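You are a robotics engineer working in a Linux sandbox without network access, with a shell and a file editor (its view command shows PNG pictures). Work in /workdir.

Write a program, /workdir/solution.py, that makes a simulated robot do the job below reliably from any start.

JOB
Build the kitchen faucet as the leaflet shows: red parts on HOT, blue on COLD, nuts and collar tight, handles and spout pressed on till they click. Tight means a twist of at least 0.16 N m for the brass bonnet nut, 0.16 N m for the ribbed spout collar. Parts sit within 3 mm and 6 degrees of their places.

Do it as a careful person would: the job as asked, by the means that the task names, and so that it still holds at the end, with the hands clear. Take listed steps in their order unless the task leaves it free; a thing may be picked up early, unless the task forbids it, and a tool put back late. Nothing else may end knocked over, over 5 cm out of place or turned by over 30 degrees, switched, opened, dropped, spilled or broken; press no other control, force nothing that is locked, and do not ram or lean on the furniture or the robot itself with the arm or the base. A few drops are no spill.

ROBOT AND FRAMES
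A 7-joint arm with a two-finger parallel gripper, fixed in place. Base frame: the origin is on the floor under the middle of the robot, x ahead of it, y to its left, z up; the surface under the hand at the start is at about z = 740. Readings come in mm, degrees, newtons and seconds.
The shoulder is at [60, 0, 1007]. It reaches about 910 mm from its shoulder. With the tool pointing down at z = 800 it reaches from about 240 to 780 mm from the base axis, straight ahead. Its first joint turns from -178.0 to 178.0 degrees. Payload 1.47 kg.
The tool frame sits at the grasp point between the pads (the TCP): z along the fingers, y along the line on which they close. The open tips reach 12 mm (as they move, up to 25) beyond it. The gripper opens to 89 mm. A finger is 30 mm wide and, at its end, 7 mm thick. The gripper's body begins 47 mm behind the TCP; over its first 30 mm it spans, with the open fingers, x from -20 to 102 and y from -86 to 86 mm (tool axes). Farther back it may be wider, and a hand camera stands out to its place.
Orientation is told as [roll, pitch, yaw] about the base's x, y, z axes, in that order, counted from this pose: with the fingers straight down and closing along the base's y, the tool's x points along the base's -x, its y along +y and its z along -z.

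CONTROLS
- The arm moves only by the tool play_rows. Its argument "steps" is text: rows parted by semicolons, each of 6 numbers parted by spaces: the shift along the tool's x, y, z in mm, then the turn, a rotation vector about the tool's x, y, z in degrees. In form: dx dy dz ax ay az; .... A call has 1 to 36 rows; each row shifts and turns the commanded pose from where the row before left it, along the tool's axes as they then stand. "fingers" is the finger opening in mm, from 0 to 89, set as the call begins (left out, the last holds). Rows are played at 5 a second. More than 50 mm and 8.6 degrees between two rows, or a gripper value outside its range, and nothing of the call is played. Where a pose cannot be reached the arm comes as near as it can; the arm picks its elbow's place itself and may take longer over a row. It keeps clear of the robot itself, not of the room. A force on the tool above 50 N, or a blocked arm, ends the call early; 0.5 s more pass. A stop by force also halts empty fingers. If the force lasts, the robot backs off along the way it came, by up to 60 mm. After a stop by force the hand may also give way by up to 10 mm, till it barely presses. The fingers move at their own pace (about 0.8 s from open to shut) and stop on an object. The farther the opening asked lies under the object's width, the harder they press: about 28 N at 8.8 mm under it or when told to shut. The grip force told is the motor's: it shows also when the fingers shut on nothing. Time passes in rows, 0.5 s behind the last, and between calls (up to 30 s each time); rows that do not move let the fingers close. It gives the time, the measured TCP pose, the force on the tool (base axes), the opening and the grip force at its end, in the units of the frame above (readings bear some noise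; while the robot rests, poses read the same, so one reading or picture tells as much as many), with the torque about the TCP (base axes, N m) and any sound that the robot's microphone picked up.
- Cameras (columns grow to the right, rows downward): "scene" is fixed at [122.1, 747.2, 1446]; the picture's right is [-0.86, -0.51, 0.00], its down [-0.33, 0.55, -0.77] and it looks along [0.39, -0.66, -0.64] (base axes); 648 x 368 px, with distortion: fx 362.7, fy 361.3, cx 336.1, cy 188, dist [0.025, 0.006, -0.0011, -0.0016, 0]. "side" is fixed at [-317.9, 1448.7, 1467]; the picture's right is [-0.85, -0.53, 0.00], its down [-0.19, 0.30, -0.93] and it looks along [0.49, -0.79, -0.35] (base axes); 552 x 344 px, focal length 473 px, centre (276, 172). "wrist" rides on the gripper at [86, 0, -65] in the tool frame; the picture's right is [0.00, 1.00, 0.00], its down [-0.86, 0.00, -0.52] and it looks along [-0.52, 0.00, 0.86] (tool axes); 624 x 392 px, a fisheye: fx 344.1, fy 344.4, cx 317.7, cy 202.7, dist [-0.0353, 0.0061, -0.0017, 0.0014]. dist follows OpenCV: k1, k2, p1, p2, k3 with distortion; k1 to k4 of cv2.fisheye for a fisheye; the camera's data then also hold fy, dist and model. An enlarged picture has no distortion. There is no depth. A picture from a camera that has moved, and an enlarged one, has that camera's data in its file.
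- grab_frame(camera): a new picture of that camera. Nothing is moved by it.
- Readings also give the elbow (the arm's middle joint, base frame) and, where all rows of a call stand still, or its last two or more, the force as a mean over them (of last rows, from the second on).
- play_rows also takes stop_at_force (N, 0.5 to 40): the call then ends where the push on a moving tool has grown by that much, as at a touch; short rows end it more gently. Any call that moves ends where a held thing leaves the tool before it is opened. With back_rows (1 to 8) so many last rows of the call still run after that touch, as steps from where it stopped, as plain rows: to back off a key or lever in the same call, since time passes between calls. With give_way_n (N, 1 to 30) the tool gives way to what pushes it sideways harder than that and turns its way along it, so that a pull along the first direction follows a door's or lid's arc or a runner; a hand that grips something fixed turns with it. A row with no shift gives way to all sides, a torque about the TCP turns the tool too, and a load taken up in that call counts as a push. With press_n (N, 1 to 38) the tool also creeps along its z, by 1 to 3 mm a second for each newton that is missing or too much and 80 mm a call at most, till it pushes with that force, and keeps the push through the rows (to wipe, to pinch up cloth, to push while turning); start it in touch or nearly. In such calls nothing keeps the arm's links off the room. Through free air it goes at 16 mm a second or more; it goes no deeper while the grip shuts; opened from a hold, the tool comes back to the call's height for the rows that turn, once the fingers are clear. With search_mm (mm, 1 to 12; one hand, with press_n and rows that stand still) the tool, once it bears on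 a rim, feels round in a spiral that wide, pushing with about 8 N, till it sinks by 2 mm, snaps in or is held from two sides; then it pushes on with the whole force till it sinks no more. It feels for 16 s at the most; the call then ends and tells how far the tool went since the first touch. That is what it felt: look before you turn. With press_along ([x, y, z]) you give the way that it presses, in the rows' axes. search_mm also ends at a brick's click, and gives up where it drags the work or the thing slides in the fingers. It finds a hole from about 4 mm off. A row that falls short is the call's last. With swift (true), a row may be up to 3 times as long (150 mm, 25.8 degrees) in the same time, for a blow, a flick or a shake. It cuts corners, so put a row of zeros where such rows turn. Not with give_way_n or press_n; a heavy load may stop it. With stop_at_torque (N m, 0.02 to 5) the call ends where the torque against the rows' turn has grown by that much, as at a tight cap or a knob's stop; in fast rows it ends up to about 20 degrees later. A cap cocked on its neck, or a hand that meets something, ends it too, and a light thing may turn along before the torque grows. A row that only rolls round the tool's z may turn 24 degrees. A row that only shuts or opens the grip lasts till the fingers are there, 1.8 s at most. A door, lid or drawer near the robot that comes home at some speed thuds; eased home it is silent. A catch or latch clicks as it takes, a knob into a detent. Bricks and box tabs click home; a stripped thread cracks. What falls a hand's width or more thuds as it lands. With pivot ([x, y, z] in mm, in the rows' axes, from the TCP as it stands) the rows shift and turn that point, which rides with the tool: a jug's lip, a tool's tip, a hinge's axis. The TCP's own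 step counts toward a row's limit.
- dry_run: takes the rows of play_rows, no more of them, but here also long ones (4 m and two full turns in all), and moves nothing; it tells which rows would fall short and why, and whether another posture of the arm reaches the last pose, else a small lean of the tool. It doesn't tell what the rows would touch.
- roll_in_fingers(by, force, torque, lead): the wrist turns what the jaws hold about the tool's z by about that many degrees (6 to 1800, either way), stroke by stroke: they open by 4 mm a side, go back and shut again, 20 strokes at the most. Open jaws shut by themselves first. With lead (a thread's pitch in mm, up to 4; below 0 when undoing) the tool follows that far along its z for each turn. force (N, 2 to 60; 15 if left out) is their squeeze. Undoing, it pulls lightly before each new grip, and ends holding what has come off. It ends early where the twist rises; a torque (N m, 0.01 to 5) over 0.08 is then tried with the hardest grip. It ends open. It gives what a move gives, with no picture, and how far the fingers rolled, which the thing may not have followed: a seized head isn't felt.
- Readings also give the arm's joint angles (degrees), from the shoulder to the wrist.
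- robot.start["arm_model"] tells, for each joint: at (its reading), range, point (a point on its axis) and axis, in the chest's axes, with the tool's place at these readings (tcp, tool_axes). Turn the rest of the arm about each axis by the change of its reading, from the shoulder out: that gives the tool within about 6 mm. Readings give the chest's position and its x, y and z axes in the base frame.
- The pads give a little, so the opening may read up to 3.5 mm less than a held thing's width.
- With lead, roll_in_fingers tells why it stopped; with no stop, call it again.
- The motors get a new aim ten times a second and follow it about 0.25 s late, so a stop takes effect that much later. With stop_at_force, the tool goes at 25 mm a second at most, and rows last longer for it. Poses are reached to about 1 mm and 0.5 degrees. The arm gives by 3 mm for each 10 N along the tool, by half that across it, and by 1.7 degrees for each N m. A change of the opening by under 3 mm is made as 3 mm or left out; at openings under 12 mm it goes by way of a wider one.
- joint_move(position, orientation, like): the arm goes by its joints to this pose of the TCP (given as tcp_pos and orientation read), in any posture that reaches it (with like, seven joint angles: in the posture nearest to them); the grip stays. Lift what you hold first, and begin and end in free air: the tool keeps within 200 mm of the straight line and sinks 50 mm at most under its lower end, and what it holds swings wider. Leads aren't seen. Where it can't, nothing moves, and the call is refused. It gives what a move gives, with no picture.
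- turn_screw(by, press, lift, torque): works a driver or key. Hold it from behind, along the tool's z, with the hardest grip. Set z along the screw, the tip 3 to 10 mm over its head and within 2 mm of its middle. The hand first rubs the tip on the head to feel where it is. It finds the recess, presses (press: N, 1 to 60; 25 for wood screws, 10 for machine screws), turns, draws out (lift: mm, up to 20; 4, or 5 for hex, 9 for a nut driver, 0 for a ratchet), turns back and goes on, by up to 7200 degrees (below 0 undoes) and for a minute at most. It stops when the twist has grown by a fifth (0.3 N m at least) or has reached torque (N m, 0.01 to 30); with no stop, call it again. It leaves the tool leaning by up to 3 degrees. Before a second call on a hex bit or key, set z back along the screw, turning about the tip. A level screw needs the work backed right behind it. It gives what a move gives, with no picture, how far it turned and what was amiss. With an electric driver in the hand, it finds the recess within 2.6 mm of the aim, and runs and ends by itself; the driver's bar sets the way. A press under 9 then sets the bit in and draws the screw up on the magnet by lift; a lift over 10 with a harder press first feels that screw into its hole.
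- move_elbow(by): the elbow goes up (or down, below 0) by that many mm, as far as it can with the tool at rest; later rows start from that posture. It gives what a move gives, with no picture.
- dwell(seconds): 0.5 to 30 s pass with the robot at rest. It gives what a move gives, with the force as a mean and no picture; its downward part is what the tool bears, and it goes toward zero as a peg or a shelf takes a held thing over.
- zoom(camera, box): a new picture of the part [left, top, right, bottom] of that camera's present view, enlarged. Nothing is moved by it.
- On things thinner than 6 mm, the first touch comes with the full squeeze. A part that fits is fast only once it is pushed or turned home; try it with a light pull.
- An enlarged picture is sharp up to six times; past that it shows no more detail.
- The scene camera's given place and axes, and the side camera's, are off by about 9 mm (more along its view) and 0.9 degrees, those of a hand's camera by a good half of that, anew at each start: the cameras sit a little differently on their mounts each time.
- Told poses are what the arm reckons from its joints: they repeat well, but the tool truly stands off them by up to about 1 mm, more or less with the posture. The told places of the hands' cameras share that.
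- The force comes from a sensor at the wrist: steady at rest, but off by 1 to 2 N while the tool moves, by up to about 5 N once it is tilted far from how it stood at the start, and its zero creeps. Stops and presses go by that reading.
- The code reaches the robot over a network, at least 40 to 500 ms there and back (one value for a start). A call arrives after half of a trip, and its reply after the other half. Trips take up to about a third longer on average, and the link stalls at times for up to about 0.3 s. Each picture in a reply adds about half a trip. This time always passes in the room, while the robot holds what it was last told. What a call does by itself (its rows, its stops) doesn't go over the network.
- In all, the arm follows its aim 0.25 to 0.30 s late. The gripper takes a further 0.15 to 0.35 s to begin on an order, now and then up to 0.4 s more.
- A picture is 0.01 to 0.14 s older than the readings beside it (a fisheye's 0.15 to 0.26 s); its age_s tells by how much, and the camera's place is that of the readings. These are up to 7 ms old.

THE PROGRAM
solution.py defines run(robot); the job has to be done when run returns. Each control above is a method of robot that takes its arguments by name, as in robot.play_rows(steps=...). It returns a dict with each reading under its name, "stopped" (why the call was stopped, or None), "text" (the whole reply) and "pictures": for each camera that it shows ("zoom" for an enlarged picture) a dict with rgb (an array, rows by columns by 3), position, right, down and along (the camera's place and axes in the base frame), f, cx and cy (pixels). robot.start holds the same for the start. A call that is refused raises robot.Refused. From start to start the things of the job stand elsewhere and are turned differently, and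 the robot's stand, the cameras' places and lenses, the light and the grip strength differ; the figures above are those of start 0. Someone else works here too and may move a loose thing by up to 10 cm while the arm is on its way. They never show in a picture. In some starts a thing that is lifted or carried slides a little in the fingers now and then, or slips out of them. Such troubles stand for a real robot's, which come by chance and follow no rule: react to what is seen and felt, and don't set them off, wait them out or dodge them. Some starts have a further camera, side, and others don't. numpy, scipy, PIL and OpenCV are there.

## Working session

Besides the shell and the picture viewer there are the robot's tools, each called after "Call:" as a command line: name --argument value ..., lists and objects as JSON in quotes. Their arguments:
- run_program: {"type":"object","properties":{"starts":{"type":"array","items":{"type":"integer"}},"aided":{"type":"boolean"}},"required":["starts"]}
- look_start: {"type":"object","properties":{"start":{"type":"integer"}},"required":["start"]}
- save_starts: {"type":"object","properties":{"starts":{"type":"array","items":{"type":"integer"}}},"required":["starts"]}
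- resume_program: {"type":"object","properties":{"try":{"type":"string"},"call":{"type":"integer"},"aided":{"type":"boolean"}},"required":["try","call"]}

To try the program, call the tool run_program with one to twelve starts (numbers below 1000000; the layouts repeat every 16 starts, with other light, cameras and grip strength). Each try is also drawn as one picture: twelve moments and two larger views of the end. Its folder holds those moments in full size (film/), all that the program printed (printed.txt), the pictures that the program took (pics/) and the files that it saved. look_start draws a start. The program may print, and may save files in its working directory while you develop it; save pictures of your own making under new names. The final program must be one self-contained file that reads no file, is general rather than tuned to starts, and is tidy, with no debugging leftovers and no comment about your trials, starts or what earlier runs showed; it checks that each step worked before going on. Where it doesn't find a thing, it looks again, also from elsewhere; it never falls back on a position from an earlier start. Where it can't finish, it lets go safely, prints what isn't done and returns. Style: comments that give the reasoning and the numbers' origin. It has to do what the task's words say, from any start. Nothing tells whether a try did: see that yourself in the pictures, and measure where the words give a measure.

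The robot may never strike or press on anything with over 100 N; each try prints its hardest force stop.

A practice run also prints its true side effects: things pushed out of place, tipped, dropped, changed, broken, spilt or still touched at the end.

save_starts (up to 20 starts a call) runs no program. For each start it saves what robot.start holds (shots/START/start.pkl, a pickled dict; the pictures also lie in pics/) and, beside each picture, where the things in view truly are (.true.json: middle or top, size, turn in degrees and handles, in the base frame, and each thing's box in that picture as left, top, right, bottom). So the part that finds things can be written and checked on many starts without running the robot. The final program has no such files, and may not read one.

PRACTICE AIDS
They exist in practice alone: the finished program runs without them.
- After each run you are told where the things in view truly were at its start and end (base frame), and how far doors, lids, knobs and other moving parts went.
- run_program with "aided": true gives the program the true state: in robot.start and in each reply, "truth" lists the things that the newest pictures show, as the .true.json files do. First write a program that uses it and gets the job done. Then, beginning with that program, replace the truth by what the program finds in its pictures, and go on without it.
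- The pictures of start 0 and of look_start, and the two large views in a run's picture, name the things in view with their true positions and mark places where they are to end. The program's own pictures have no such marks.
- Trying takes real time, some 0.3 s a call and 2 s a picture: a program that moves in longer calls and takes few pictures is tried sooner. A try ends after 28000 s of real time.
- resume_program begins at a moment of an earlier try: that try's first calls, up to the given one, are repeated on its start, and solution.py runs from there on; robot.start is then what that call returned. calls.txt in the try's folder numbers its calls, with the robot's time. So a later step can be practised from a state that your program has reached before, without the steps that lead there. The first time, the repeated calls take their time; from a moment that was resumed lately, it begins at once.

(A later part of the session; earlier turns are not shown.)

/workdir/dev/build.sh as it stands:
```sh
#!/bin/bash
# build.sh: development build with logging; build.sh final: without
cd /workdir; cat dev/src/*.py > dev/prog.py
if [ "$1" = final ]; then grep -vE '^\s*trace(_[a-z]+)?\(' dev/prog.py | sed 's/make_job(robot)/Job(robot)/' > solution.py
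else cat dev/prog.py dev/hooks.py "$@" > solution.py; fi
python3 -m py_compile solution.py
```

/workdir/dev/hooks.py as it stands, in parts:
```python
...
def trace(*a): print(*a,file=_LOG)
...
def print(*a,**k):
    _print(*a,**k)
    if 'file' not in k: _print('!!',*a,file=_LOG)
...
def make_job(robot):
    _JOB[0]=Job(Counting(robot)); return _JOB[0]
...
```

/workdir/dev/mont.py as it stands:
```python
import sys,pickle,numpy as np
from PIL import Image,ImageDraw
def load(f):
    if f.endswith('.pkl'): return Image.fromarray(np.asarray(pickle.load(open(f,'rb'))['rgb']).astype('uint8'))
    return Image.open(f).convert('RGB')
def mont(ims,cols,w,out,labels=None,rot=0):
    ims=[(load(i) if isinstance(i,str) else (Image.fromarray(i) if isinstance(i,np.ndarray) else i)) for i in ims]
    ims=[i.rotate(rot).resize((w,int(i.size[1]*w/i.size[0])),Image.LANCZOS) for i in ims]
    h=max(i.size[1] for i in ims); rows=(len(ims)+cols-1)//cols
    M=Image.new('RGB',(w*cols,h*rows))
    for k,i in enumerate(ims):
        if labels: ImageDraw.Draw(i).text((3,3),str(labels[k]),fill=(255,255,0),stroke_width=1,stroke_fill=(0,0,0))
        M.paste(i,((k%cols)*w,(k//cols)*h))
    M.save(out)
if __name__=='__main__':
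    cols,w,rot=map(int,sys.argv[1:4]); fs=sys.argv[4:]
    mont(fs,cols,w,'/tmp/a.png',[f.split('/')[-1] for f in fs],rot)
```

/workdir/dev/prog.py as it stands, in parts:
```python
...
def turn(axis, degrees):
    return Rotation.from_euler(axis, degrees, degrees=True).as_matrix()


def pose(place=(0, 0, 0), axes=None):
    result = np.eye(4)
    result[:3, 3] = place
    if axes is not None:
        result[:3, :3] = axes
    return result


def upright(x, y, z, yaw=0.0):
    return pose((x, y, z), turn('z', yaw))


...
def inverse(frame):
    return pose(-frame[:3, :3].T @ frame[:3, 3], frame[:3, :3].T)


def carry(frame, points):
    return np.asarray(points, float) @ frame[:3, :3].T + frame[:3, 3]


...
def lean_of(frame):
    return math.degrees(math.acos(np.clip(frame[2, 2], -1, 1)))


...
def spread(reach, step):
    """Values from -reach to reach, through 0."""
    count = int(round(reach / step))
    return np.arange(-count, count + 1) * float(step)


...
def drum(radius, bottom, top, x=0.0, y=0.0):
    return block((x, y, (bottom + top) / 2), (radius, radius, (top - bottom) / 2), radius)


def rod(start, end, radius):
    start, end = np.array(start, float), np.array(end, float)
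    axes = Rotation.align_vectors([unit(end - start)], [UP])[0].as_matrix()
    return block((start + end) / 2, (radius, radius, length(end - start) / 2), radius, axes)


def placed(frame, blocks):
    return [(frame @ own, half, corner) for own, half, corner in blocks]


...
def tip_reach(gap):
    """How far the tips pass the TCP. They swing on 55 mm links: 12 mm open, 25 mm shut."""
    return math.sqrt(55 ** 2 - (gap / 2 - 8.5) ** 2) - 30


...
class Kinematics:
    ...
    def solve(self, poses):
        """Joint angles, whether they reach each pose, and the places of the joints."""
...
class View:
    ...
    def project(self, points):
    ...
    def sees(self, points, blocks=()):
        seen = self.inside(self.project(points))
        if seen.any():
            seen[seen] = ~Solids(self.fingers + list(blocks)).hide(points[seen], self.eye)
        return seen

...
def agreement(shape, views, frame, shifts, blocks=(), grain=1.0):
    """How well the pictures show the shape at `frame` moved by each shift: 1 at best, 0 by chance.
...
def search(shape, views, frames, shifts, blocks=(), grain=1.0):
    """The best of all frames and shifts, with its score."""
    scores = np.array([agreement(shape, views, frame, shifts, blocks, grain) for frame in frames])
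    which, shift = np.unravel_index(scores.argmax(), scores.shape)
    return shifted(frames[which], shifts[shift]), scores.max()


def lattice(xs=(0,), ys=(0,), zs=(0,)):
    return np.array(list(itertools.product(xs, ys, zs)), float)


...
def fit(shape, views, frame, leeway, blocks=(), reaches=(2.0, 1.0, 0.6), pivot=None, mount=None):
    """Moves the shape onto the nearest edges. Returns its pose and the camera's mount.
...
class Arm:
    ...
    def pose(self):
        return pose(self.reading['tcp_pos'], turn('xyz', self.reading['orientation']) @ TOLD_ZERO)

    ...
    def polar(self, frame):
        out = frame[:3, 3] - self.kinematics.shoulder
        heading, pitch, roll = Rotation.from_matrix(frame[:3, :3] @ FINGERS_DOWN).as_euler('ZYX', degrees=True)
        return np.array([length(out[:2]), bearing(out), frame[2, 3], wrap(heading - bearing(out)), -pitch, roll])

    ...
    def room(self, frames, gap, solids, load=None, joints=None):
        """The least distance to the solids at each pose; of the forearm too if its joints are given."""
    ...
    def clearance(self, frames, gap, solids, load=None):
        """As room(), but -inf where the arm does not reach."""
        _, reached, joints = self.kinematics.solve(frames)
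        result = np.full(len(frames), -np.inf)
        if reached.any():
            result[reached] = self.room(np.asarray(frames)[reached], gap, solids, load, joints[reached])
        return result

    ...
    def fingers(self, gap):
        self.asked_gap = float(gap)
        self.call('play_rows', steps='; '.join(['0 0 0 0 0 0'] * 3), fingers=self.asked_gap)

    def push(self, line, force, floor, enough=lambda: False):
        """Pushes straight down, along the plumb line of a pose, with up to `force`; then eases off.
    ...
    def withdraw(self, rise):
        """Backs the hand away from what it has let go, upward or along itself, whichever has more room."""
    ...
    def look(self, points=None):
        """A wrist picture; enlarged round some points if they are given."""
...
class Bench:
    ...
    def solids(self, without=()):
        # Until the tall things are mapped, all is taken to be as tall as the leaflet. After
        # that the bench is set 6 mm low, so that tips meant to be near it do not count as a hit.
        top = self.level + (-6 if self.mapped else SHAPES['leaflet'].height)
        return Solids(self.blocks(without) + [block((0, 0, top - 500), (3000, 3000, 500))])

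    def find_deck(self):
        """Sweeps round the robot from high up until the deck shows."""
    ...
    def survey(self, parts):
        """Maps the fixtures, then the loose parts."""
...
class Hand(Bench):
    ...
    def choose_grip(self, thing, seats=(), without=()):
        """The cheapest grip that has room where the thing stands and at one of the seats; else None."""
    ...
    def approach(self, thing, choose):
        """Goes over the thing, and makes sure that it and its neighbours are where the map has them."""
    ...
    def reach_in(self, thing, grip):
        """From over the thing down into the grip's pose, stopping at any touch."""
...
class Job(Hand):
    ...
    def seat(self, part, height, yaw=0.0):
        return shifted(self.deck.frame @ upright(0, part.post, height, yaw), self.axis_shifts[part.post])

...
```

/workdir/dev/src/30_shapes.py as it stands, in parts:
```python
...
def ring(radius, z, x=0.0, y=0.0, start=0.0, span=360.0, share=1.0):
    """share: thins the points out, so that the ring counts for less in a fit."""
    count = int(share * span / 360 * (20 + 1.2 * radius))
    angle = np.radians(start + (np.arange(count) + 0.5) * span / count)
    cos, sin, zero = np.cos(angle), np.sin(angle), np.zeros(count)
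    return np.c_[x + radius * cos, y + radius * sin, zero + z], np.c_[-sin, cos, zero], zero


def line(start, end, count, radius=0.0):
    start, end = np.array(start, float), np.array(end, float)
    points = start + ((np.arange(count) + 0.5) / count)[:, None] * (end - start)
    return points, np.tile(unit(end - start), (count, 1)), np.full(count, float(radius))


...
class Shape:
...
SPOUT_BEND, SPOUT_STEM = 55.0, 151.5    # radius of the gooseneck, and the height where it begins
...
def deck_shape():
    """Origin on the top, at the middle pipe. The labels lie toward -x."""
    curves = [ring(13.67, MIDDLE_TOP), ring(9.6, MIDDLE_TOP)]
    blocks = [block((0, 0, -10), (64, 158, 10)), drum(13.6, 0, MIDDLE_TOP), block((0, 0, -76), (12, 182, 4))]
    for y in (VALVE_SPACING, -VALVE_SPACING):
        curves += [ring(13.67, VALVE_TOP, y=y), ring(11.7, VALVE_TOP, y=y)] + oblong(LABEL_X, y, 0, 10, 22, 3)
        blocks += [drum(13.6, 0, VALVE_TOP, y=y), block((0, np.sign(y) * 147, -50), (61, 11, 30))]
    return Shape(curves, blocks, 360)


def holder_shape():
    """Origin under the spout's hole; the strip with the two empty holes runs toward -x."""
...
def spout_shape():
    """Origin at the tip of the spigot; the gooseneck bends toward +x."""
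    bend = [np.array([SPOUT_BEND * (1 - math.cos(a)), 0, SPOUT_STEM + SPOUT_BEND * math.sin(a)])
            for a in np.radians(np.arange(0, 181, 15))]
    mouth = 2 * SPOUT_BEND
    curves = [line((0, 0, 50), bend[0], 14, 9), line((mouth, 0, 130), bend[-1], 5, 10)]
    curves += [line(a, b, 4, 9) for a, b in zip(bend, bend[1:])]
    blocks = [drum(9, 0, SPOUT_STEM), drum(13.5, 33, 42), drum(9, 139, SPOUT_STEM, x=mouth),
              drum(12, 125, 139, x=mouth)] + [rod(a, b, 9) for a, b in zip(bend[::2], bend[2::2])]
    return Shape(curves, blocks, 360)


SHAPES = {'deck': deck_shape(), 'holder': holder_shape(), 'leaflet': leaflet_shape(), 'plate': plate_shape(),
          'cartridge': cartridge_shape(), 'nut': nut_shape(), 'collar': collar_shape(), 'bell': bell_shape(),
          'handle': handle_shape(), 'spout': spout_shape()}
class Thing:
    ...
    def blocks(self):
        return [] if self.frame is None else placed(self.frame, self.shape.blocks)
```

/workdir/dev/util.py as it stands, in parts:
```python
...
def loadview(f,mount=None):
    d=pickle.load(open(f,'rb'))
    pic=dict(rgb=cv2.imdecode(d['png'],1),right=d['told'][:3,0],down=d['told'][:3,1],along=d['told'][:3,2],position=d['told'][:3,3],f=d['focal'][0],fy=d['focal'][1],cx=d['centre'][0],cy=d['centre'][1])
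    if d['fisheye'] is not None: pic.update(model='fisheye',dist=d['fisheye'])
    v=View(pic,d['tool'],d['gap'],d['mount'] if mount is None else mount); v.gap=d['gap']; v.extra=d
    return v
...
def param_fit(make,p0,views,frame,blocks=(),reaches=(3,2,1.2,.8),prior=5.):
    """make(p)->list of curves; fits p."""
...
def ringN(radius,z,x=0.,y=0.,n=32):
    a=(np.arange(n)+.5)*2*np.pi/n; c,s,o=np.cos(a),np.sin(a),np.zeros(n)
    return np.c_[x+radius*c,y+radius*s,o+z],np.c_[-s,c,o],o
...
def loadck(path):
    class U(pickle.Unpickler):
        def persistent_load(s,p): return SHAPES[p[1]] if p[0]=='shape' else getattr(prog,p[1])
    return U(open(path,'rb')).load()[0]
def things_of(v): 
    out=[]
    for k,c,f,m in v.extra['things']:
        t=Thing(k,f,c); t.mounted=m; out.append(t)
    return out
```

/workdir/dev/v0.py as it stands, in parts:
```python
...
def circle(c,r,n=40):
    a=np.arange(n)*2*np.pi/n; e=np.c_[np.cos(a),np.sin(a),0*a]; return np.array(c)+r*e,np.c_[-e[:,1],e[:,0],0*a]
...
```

View /tmp/a.png

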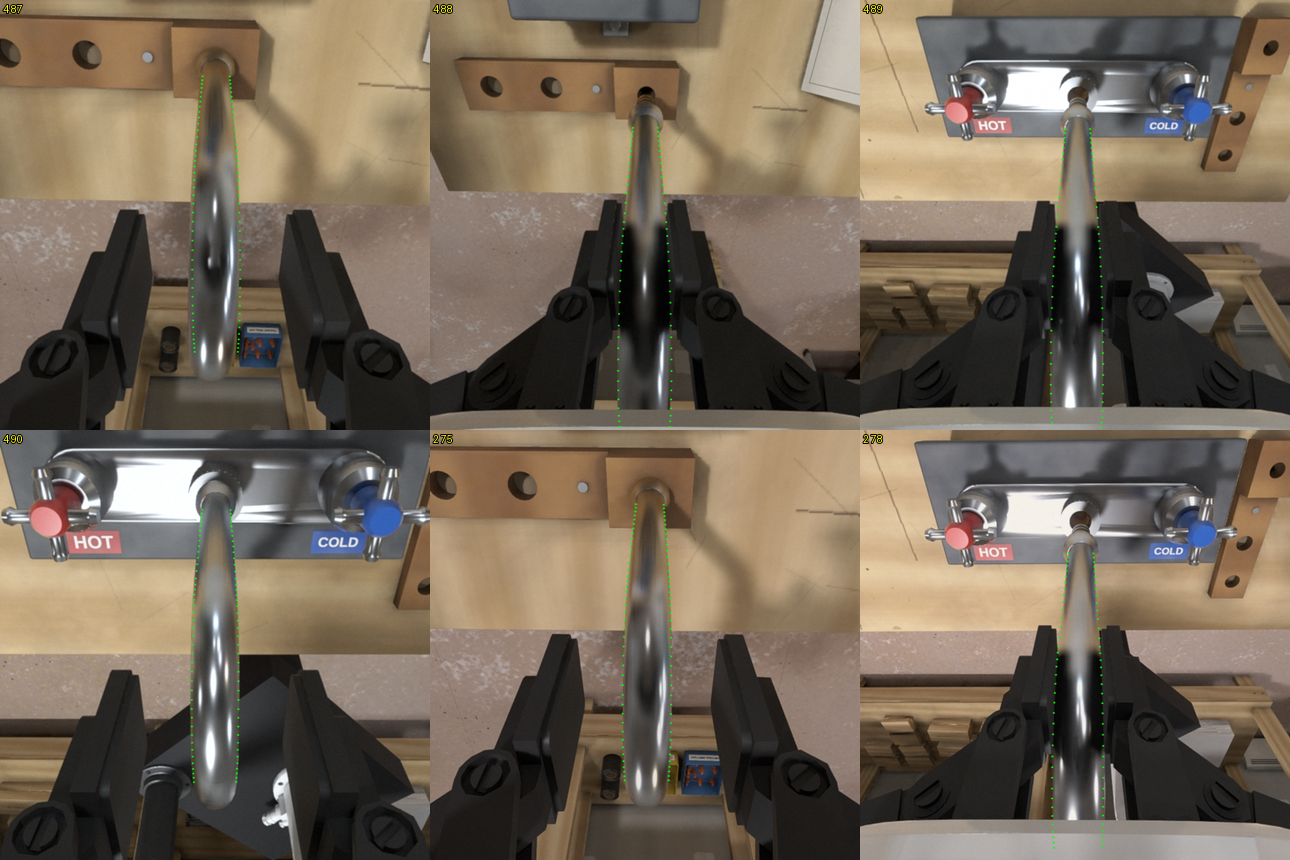

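```bash
cd /workdir && cat > /tmp/s2.py <<'E'
import sys; sys.path.insert(0,'/workdir/dev')
from util import *
ims=[];lab=[]
L=(('026_start4',87),('026_start4',88),('026_start4',89),('026_start4',90),('026_start2',76),('026_start2',78))
for run,n in L:
    v=loadview(f'runs/{run}/view{n:03d}.pkl'); T=things_of(v); D=T[0].frame
    f=v.tool@v.extra['load'][2] if v.extra['load'] else [t.frame if not t.mounted else D@upright(0,0,9,180) for t in T if t.kind=='spout'][0]
    c=v.project(carry(f,(0,0,30))); s=5
    M=np.array([[s,0,215-s*c[0]],[0,s,215-s*c[1]]]); im=cv2.warpAffine(v.rgb,M,(430,430),flags=cv2.INTER_CUBIC)
    for r,z in ((13.5,42),(13.5,33),(9,0)):
        for q in v.project(carry(f,ringN(r,z)[0]))@M[:,:2].T+M[:,2]: cv2.circle(im,(int(q[0]),int(q[1])),1,(0,255,0),-1)
    ims.append(im); lab.append(f'{run[-1]} {n}')
mont(ims,3,430,'/tmp/a.png',lab)
E
python3 /tmp/s2.py; grep -v 'inf None' runs/026_start7/log.txt | head -14 | cut -c1-200
```

```text
close calibration 9 [ 0.31  0.13 -0.2 ] [-0.19 -0.7   0.54 -0.12  0.01  0.15] [  4.07  -2.69 -11.    -0.51   0.44  -0.2 ] [0.81]
CK survey call 79 t 145.3 real 247
grip plate 62.8 (0, 56, 64, np.float64(27.0))
drag [-70.    -0.04   0.  ] []
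close plate 25 1.77 [-0.15  1.11  0.  ] 0.2
dragged 1.6 [-2.16 -2.32  0.  ] (np.float64(3.1679255686444128), 1.9937838205332217)
grip plate 33.2 (0, 56, 70, np.float64(0.0))
grip plate 33.2 (0, 56, 70, np.float64(0.0))
!! plate: no free way
ine 1723, in fit_part
    self.mount(part)
    ~~~~~~~~~~^^^^^^
  File "solution.py", line 1744, in mount
    self.take(part, seats)
```

View /tmp/a.png

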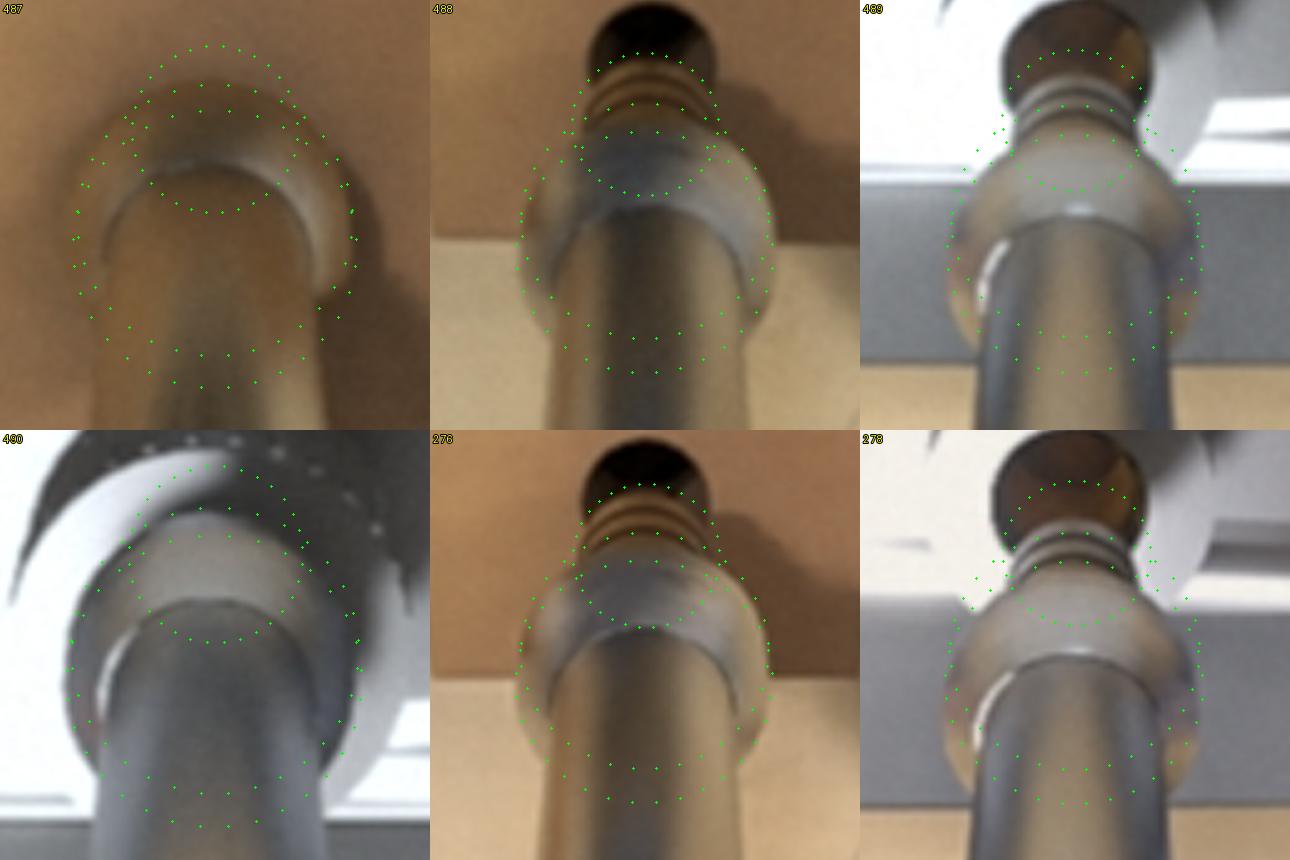

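```bash
cd /workdir && cat > /tmp/s3.py <<'E'
import sys; sys.path.insert(0,'/workdir/dev')
from util import *
def get(run,n):
    v=loadview(f'runs/{run}/view{n:03d}.pkl'); T=things_of(v); D=T[0].frame
    return v,(v.tool@v.extra['load'][2] if v.extra['load'] else [t.frame if not t.mounted else D@upright(0,0,8.5,180) for t in T if t.kind=='spout'][0])
S=[get('026_start4',90),get('026_start2',79)]
bl=lambda f:placed(f,[drum(8.7,40,150),drum(12.9,33.5,37),drum(7,1,34)])
def mk(p): return [ringN(p[0],p[1],n=60),ringN(p[2],p[3],n=60),line((0,0,55),(0,0,145),14,p[4])]
p=param_fit(mk,[13.6,35,9.2,48,9],[s[0] for s in S],[s[1] for s in S],[bl(s[1]) for s in S],reaches=(1.5,1,.6,.4)); print(p)
old=SHAPES['spout']
cs=[(old.points,old.tangents,old.radii)]+mk(p)[:2]
sh=Shape(cs,[drum(8.7,40,150),drum(12.9,33.5,37),drum(7,1,34)]+old.blocks[2:],360)
H=[get(*a) for a in (('026_start4',88),('026_start4',89),('026_start2',76),('026_start2',78))]
F=[]
for v,f in H:
    pads=v.tool@pose((0,0,tip_reach(v.gap)-10))
    sw=[pads@pose(axes=turn('y',a))@inverse(pads)@f for a in spread(4,.25)]
    g,sc=search(sh,[v],sw,lattice((0,),spread(1,.5),spread(6,2))@v.tool[:3,:3].T,grain=.5)
    g=fit(sh,[v],g,(1,.3,2,.3,2,.3),(),(1,.6,.4),pads)[0]; F.append(g); print(sc,(inverse(f)@g)[:3,3],lean_of(g),agreement(sh,[v],g,lattice(),grain=.4))
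def mk2(p): return [ringN(p[0],p[1],n=40),ringN(p[0]+.3,p[2],n=40),ringN(p[0]+.3,p[3],n=40)]
q=np.array([8,0,7,15.])
ims=[]
for v,f in S+[(h[0],g) for h,g in zip(H,F)]:
    c=v.project(carry(f,(0,0,30))); s=5
    M=np.array([[s,0,215-s*c[0]],[0,s,215-s*c[1]]]); im=cv2.warpAffine(v.rgb,M,(430,430),flags=cv2.INTER_CUBIC)
    for P in [c[0] for c in mk(p)[:2]+mk2(q)]:
        P=carry(f,P); P=P[v.sees(P,bl(f))]
        for u in v.project(P)@M[:,:2].T+M[:,2]: cv2.circle(im,(int(u[0]),int(u[1])),1,(0,255,0),-1)
    ims.append(im)
mont(ims,3,430,'/tmp/a.png')
E
python3 /tmp/s3.py
```

```text
[14.09 37.3   9.53 47.69  9.19]
0.5341347953422965 [0.66 0.46 1.5 ] 0.6334661776858089 [0.58]
0.5897037707183138 [2.85 0.23 0.11] 0.8171493819389558 [0.56]
0.5892444501547495 [ 5.03 -0.39 -6.44] 2.2830594795072714 [0.6]
0.5488298819346583 [ 5.7  -0.06 -1.13] 1.9897466880529395 [0.56]
```

View /tmp/a.png

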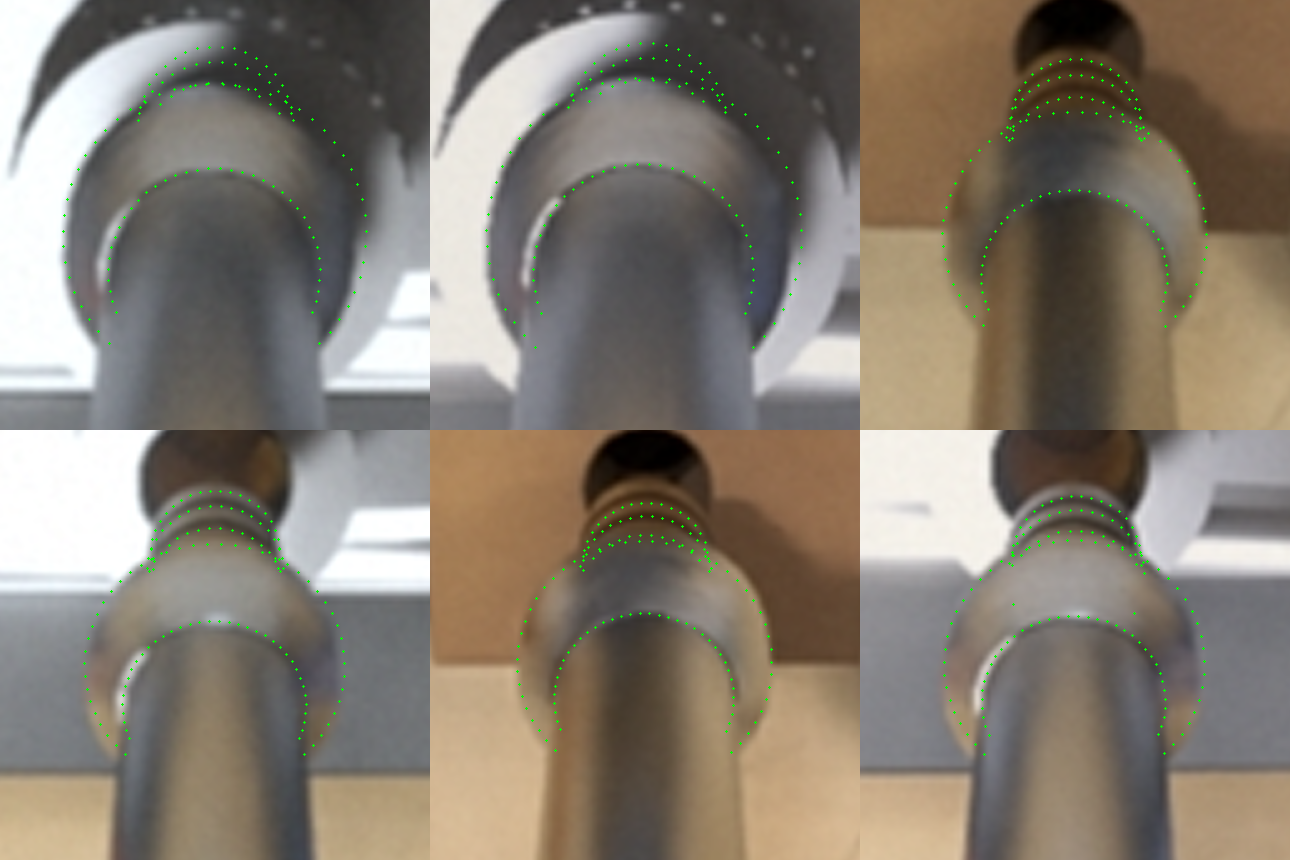

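```bash
cd /workdir && python3 - <<'E'
s=open('dev/src/30_shapes.py').read()
a=s[s.index("    curves = [line((0, 0, 50), bend[0], 14, 9)"):s.index("    return Shape(curves, blocks, 360)\n\n\nSHAPES")]
b='''    curves = [ring(8.4, 0), ring(14, 37.3), ring(9.5, 47.7),        # spigot, flange, root of the stem
              line((0, 0, 55), bend[0], 14, 9.1), line((mouth, 0, 130), bend[-1], 5, 10)]
    curves += [line(a, b, 4, 9.1) for a, b in zip(bend, bend[1:])]
    blocks = [drum(8.4, 0, 37), drum(14, 36, 37.5), drum(9, 37, SPOUT_STEM), drum(9, 139, SPOUT_STEM, x=mouth),
              drum(12, 125, 139, x=mouth)] + [rod(a, b, 9) for a, b in zip(bend[::2], bend[2::2])]
'''
open('dev/src/30_shapes.py','w').write(s.replace(a,b))
E
dev/build.sh
for s in 1 2 4; do grep -B3 '^screwed' runs/026_start$s/log.txt | cut -c1-135; done; awk '/CK step10/{f=1} f' runs/026_start2/log.txt | grep '^      p\|##' | tr -s ' ' | cut -c1-60 | paste -sd' '
cat > /tmp/r7.py <<'E'
import sys; sys.path.insert(0,'/workdir/dev')
from util import *
b=loadck('runs/026_start7/ck_survey.pkl'); a=b.arm; a.obstacles=b.solids
v=loadview(sorted(glob.glob('runs/026_start7/view*.pkl'))[-1]); b.things=things_of(v); b.deck=b.things[0]
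a.reading={'tcp_pos':[370.0, 3.7, 873.7],'orientation':[-0.1, 30.1, 165.3],'finger_gap':0.}
print(a.polar(a.pose),a.kinematics.solve([a.pose])[:2],a.kinematics.limits.T,a.room([a.pose],70,b.solids()),a.room([a.pose],0,b.solids()),a.clearance([a.pose],70,b.solids()))
E
python3 /tmp/r7.py
```

```text
stroke 120 0.02 33.9 [-1.5 -0.5  0.3] [-2.2 -1.4  3.5] [-0.35  0.28 -1.61] False
stroke 116 -0.31 33.9 [1. 0. 0.] [0.3 0.3 0.3] [ 0.37  0.18 -0.81] stopped in row 6: the torque grew by the amount asked; the commanded
stroke 2 -0.24 33.9 [-0.6 -0.1 -0.4] [ 0.   0.5 -0.5] [ 0.27 -0.02 -0.81] stopped in row 2: the torque grew by the amount asked; the co
screwed nut 1080 [-0.48 -0.35  0.  ]
--
stroke 120 0.04 33.9 [0.1 0.  0.3] [-0.9 -2.   5.8] [ 0.65 -0.81 -1.21] False
stroke 84 0.31 35.1 [-1.   0.3  0.1] [-1.6  0.4  0.4] [-0.83  0.34 -1.91] stopped in row 6: the torque grew by the amount asked; the co
stroke 0 0.22 35.1 [ 0.5 -0.6  0.2] [ 0.3 -0.7  0.1] [ 0.07  0.24 -1.21] stopped in row 2: the torque grew by the amount asked; the com
screwed nut 1165 [-0.09 -0.21  0.  ]
--
stroke 120 0.04 37.7 [ 1.4 -0.7  0.2] [-1.4 -0.9  4.5] [ 0.17  0.32 -0.62] False
stroke 114 -0.17 36.8 [0.6 0.  0.2] [-0.7  0.6  0.1] [ 0.09 -0.04 -0.22] stopped in row 6: the torque grew by the amount asked; the com
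stroke 2 -0.15 37.7 [ 0.4 -0.2  0.3] [0.4 0.5 0.2] [0.09 0.26 0.18] stopped in row 3: the torque grew by the amount asked; the commande
screwed collar 1077 [-0.35 -0.22  0.  ]
stroke 120 0.04 34.0 [-0.5 -0.7  0.7] [-2.4 -0.1  2.5] [-0.57 -0.29 -1.05] False
stroke 82 0.21 35.3 [0.1 0.1 0.1] [-0.2 -1.2  0.1] [-0.01 -0.07 -2.05] stopped in row 6: the torque grew by the amount asked; the comma
stroke 0 0.3 34.6 [2.  0.5 0.3] [ 1.2 -0.1  0.5] [ 0.39  0.13 -0.45] stopped in row 2: the torque grew by the amount asked; the command
screwed nut 1163 [-0.25 -0.39  0.  ]
--
stroke 120 0.03 34.0 [-1.5 -1.7  0.1] [-3.2 -1.   2.1] [-0.72  0.46 -0.85] False
stroke 114 0.38 34.6 [2.4 0.8 0.2] [2.2 0.6 0.2] [ 0.12  0.87 -0.75] stopped in row 6: the torque grew by the amount asked; the command
stroke 0 0.27 34.3 [ 1.5  0.3 -0.1] [1.1 0.1 0.1] [ 0.62  0.37 -0.35] stopped in row 2: the torque grew by the amount asked; the comman
screwed nut 1195 [-0.43 -0.62  0.  ]
--
stroke 120 0.04 37.6 [-1.7 -1.3  0.5] [-2.4 -1.7  3.8] [-0.14 -0.04 -0.96] False
stroke 116 -0.3 37.3 [0.7 0.4 0.3] [0.7 0.  0.4] [ 0.65  0.24 -0.76] stopped in row 6: the torque grew by the amount asked; the command
stroke 1 -0.19 37.0 [-0.5 -0.3  0.3] [-0.2  0.2  0.3] [ 0.25  0.14 -1.16] stopped in row 2: the torque grew by the amount asked; the co
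screwed collar 1078 [-0.24 -0.34  0.  ]
stroke 120 0.02 34.0 [-0.1 -0.8  0.4] [-0.8 -1.   3.1] [-0.46 -0.02 -1.06] False
stroke 120 0.08 34.0 [0.5 0.8 0.1] [ 0.  -0.2  0.7] [ 0.12 -0.17 -1.06] stopped in row 6: the torque grew by the amount asked; the comm
stroke 0 -0.04 34.0 [0.3 0.6 0.4] [-0.1  0.7  0.2] [ 0.12 -0.07  0.34] stopped in row 2: the torque grew by the amount asked; the comma
screwed nut 1082 [ 0.07 -0.27  0.  ]
--
stroke 120 0.03 34.0 [ 1.6  0.7 -0.1] [ 0.  -1.6  4.1] [ 0.35  0.37 -1.06] False
stroke 45 0.35 35.3 [1.2 0.4 0. ] [ 0.6 -1.5  0.2] [-0.69 -0.36 -0.66] stopped in row 4: the torque grew by the amount asked; the comma
stroke 0 0.24 34.9 [1.3 0.4 0.1] [0.4 0.3 0.1] [-0.09 -0.26  0.04] stopped in row 2: the torque grew by the amount asked; the commanded
screwed nut 1126 [ 0.15 -0.46  0.  ]
--
stroke 120 0.04 37.6 [-0.2 -0.2  0.1] [-0.7 -1.6  3.7] [-0.31  0.01 -0.47] False
stroke 115 -0.28 36.8 [-0.2 -0.3  0.1] [-0.6  0.7  0.3] [-0.3   0.14 -1.37] stopped in row 6: the torque grew by the amount asked; the 
stroke 2 -0.19 37.2 [1.  0.6 0. ] [ 0.9 -0.1  0.7] [ 0.7  -0.66 -0.07] stopped in row 3: the torque grew by the amount asked; the comma
screwed collar 1078 [ 0.07 -0.52  0.  ]
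 p [-0.7 0.5 8.5] [0.1 0.1 2.2] 0.1  p [-0.4 -0.1 8.2] [-0.8 0.2 5.7] 0.2  p [-0.2 0.3 8.1] [-1.2 -0.1 7.2] 0.2  p [-0.4 0.3 8.4] [ 0.1 0.1 -1.5] 0.1  p [ 0.1 -0.1 8.2] [-0.4 0.6 2.5] 0.2  p [1. 0.5 8. ] [-0.6 -0. 5.8] 0.1  p [0.3 0.3 8. ] [-0.8 0.2 10.7] 0.1  p [0.2 0.3 7.9] [-0.8 0.1 13.8] 0.2  p [ 1.1 -0.4 7.8] [-0.8 0.3 16.5] 0.4  ## play_rows 1104.7 [333.0, 417.4, 1006.0] [-0.1, -0.7, -13  p [ 2.2 -0.3 7. ] [ 2.8 -0.4 18.6] 0.9  p [ 2.1 -0.3 6.9] [ 5.9 -0.2 20.3] 1.2  p [ 1.7 -0.2 5.4] [ 3.7 -0.7 23.8] 1.3  p [ 1.7 -0.1 4.7] [ 4.4 -1. 22.3] 1.3  p [ 1.7 -0.1 4.7] [ 3.7 -1. 25.9] 1.3
[310.12   0.69 873.7  -15.39  30.1    0.1 ] (array([[ -0.24, -42.35,   0.  , 180.  , -28.91,  14.78,  40.65]]), array([False])) [[-175. -116. -175.   -3. -175.  -95. -175.]
 [ 175.  118.  175.  181.  175.  178.  175.]] [77.87] [79.94] [-inf]
```

```bash
cd /workdir && cat > dev/t4.py <<'E'
def run(robot):
    b=make_job(robot); a=b.arm
    b.find_deck(); b.survey([p for p,_ in b.steps])
    sp=b.steps[-1][0]; sp.post=0
    grip=b.approach(sp,lambda:b.choose_grip(sp,[b.seat(sp,9,180)]))
    b.reach_in(sp,grip); a.fingers(6)
    trace('hold',(inverse(sp.frame)@a.pose)[:3,3],grip.pitch,a.reading['finger_force'],a.gap)
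    line=a.pose; _REF[0]=-carry(inverse(b.deck.frame),line[:3,3])
    a.push(line,42,line[2,3]-45)
    a.look(); trace('hold',(inverse(sp.frame)@a.pose)[:3,3])
    a.fingers(42); a.withdraw(80)
E
dev/build.sh dev/t4.py
```

```text
(no output)
```

Call:
run_program --starts '[0,5,9]' --aided true

```text
start 0: the program ran to its end; ended at 151 s after 89 calls; force stops 0; side effects: none; picture: runs/027_start0/film.png
truly, at the start (base frame, mm): chrome deck plate middle [433.0, 167.0, 746.0], turned -82.0 degrees; red valve cartridge middle [355.0, 69.0, 771.0], turned -26.0 degrees; chrome bell cover middle [376.0, 374.0, 758.0], turned -144.0 degrees; chrome bell cover middle [564.0, 414.0, 758.0], turned -172.0 degrees; brass bonnet nut middle [372.0, 450.0, 747.0], turned -173.0 degrees; brass bonnet nut middle [479.0, 376.0, 747.0], turned 36.0 degrees; red cross handle middle [457.0, -76.0, 756.0], turned -117.0 degrees; blue cross handle middle [418.0, -211.0, 756.0], turned 146.0 degrees; ribbed spout collar middle [609.0, 314.0, 755.0], turned -47.0 degrees; gooseneck spout middle [560.0, -172.0, 847.0], turned 0.0 degrees
truly, at the end (base frame, mm): chrome deck plate middle [433.0, 167.0, 746.0], turned -82.0 degrees; red valve cartridge middle [355.0, 69.0, 771.0], turned -26.0 degrees; chrome bell cover middle [376.0, 374.0, 758.0], turned -144.0 degrees; blue valve cartridge middle [613.0, -22.0, 771.0], turned 2.0 degrees; chrome bell cover middle [564.0, 414.0, 758.0], turned -172.0 degrees; brass bonnet nut middle [372.0, 450.0, 747.0], turned -173.0 degrees; brass bonnet nut middle [479.0, 376.0, 747.0], turned 36.0 degrees; red cross handle middle [457.0, -76.0, 756.0], turned -117.0 degrees; blue cross handle middle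 [418.0, -211.0, 756.0], turned 146.0 degrees; ribbed spout collar middle [609.0, 314.0, 755.0], turned -47.0 degrees; gooseneck spout middle [559.0, -172.0, 847.0], turned -1.0 degrees; faucet leaflet middle [767.0, 203.0, 873.0], turned -93.0 degrees

start 5: the program ran to its end; ended at 231 s after 116 calls; force stops 0; side effects: none; picture: runs/027_start5/film.png
truly, at the start (base frame, mm): chrome deck plate middle [215.0, 293.0, 746.0], turned 133.0 degrees; red valve cartridge middle [409.0, 233.0, 771.0], turned 27.0 degrees; chrome bell cover middle [270.0, 669.0, 758.0], turned -164.0 degrees; blue valve cartridge middle [277.0, 361.0, 771.0], turned 104.0 degrees; chrome bell cover middle [167.0, 479.0, 758.0], turned -39.0 degrees; brass bonnet nut middle [62.0, 492.0, 747.0], turned 146.0 degrees; brass bonnet nut middle [104.0, 429.0, 747.0], turned -41.0 degrees; red cross handle middle [446.0, 38.0, 756.0], turned -21.0 degrees; blue cross handle middle [588.0, 104.0, 756.0], turned 122.0 degrees; ribbed spout collar middle [111.0, 528.0, 755.0], turned 127.0 degrees; gooseneck spout middle [624.0, 169.0, 847.0], turned 45.0 degrees; steel panel cover middle [-23.0, 638.0, 764.0], turned -45.0 degrees
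truly, at the end (base frame, mm): chrome deck plate middle [215.0, 293.0, 746.0], turned 133.0 degrees; red valve cartridge middle [409.0, 233.0, 771.0], turned 27.0 degrees; chrome bell cover middle [270.0, 669.0, 758.0], turned -164.0 degrees; blue valve cartridge middle [277.0, 361.0, 771.0], turned 104.0 degrees; chrome bell cover middle [167.0, 479.0, 758.0], turned -39.0 degrees; brass bonnet nut middle [62.0, 492.0, 747.0], turned 146.0 degrees; brass bonnet nut middle [104.0, 429.0, 747.0], turned -41.0 degrees; red cross handle middle [446.0, 38.0, 756.0], turned -21.0 degrees; blue cross handle middle [588.0, 104.0, 756.0], turned 122.0 degrees; ribbed spout collar middle [111.0, 528.0, 755.0], turned 127.0 degrees; gooseneck spout middle [623.0, 168.0, 847.0], turned 44.0 degrees; faucet leaflet middle [558.0, 559.0, 873.0], turned -34.0 degrees

start 9: the program ran to its end; ended at 163 s after 95 calls; force stops 0; side effects: none; picture: runs/027_start9/film.png
truly, at the start (base frame, mm): chrome deck plate middle [283.0, 378.0, 746.0], turned -35.0 degrees; red valve cartridge middle [331.0, 217.0, 771.0], turned -160.0 degrees; chrome bell cover middle [200.0, 617.0, 758.0], turned 135.0 degrees; blue valve cartridge middle [452.0, 107.0, 771.0], turned -156.0 degrees; chrome bell cover middle [151.0, 691.0, 758.0], turned -1.0 degrees; brass bonnet nut middle [143.0, 582.0, 747.0], turned -38.0 degrees; brass bonnet nut middle [484.0, 477.0, 747.0], turned -169.0 degrees; red cross handle middle [497.0, 160.0, 756.0], turned -81.0 degrees; blue cross handle middle [644.0, 330.0, 756.0], turned 6.0 degrees; ribbed spout collar middle [315.0, 632.0, 755.0], turned -108.0 degrees; gooseneck spout middle [588.0, 275.0, 847.0], turned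 45.0 degrees
truly, at the end (base frame, mm): chrome deck plate middle [283.0, 378.0, 746.0], turned -35.0 degrees; red valve cartridge middle [331.0, 217.0, 771.0], turned -160.0 degrees; chrome bell cover middle [200.0, 617.0, 758.0], turned 135.0 degrees; blue valve cartridge middle [452.0, 107.0, 771.0], turned -156.0 degrees; chrome bell cover middle [151.0, 691.0, 758.0], turned -1.0 degrees; brass bonnet nut middle [143.0, 582.0, 747.0], turned -38.0 degrees; brass bonnet nut middle [484.0, 477.0, 747.0], turned -169.0 degrees; red cross handle middle [497.0, 160.0, 756.0], turned -81.0 degrees; blue cross handle middle [644.0, 330.0, 756.0], turned 6.0 degrees; ribbed spout collar middle [315.0, 632.0, 755.0], turned -108.0 degrees; gooseneck spout middle [587.0, 274.0, 847.0], turned 44.0 degrees; faucet leaflet middle [502.0, 685.0, 873.0], turned -47.0 degrees
```

```bash
cd /workdir && cat > dev/plog.py <<'E'
import sys,re
# prints push traces compactly: z:Fz pairs, other lines as they are
out=[]
for l in sys.stdin:
    if l.startswith('      p'):
        v=[float(x) for x in re.findall(r'-?\d+\.?\d*',l)]
        out.append(f'{v[2]:.1f}:{v[5]:.0f}'+(f'(s{(v[3]**2+v[4]**2)**.5:.0f})' if (v[3]**2+v[4]**2)**.5>3.5 else ''))
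    else:
        if out: print('   ',' '.join(out)); out=[]
        print(l.rstrip()[:170])
if out: print('   ',' '.join(out))
E
for s in 0 5 9; do python3 dev/plog.py < runs/027_start$s/log.txt; done
```

```text
grip spout 7.5 (0, 18, 42, 0)
close spout 16 2.37 [0.37 0.03 2.31] 2.0
grip spout 7.4 (0, 18, 42, 0)
close spout 18 2.41 [-0.4  -0.15  0.26] 0.1
hold [  4.01  -0.57 176.42] 0 28.2 18.7
    0.0:0 0.0:3 0.0:7 -0.4:11 -0.4:14 -0.1:17 -0.1:21 -0.3:24 -1.9:25 -2.8:28 -6.8:25 -9.5:25 -9.5:29 -13.3:25 -16.2:26 -18.6:27 -20.0:28 -22.1:29 -22.2:33 -22.3:36 -22.4:40 -22.4:40 -22.5:42
hold [  2.77   0.02 153.92]
grip spout 7.1 (0, 18, 42, 0)
close spout 22 2.44 [ 1.15 -1.28  1.18] 1.7
grip spout 7.1 (0, 18, 42, 0)
close spout 24 2.25 [-0.1  -0.07 -0.04] 0.2
hold [  3.78  -0.27 176.54] 0 27.6 18.8
    0.0:0 0.0:3 0.0:7 0.0:10 0.0:14 -0.1:17 -0.2:21 -0.2:23 -1.6:26 -2.5:27 -4.6:28 -8.8:24 -9.0:28 -10.8:28 -14.9:26 -17.1:26 -19.1:27 -19.7:30 -22.1:31 -22.1:34 -22.2:37 -22.3:40 -22.3:42
hold [  3.58   0.57 154.24]
grip spout 7.3 (0, 18, 42, 0)
close spout 16 2.45 [-0.22 -0.52  1.93] 1.3
grip spout 7.3 (0, 18, 42, 0)
close spout 18 2.53 [ 0.04 -0.1   0.08] 0.1
hold [  4.45  -0.48 176.13] 0 27.9 18.8
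    0.1:-0 0.0:4 -0.1:7 -0.1:12 -0.1:14 0.0:18 -0.2:21 -0.1:23 -1.1:26 -3.1:26 -6.5:23 -7.6:26 -9.0:28 -11.0:28 -13.4:28 -15.8:28 -18.3:30 -21.0:30 -21.0:33(s4) -21.0:35 -21.1:40 -21.1:41
hold [  3.28  -0.13 154.93]
```

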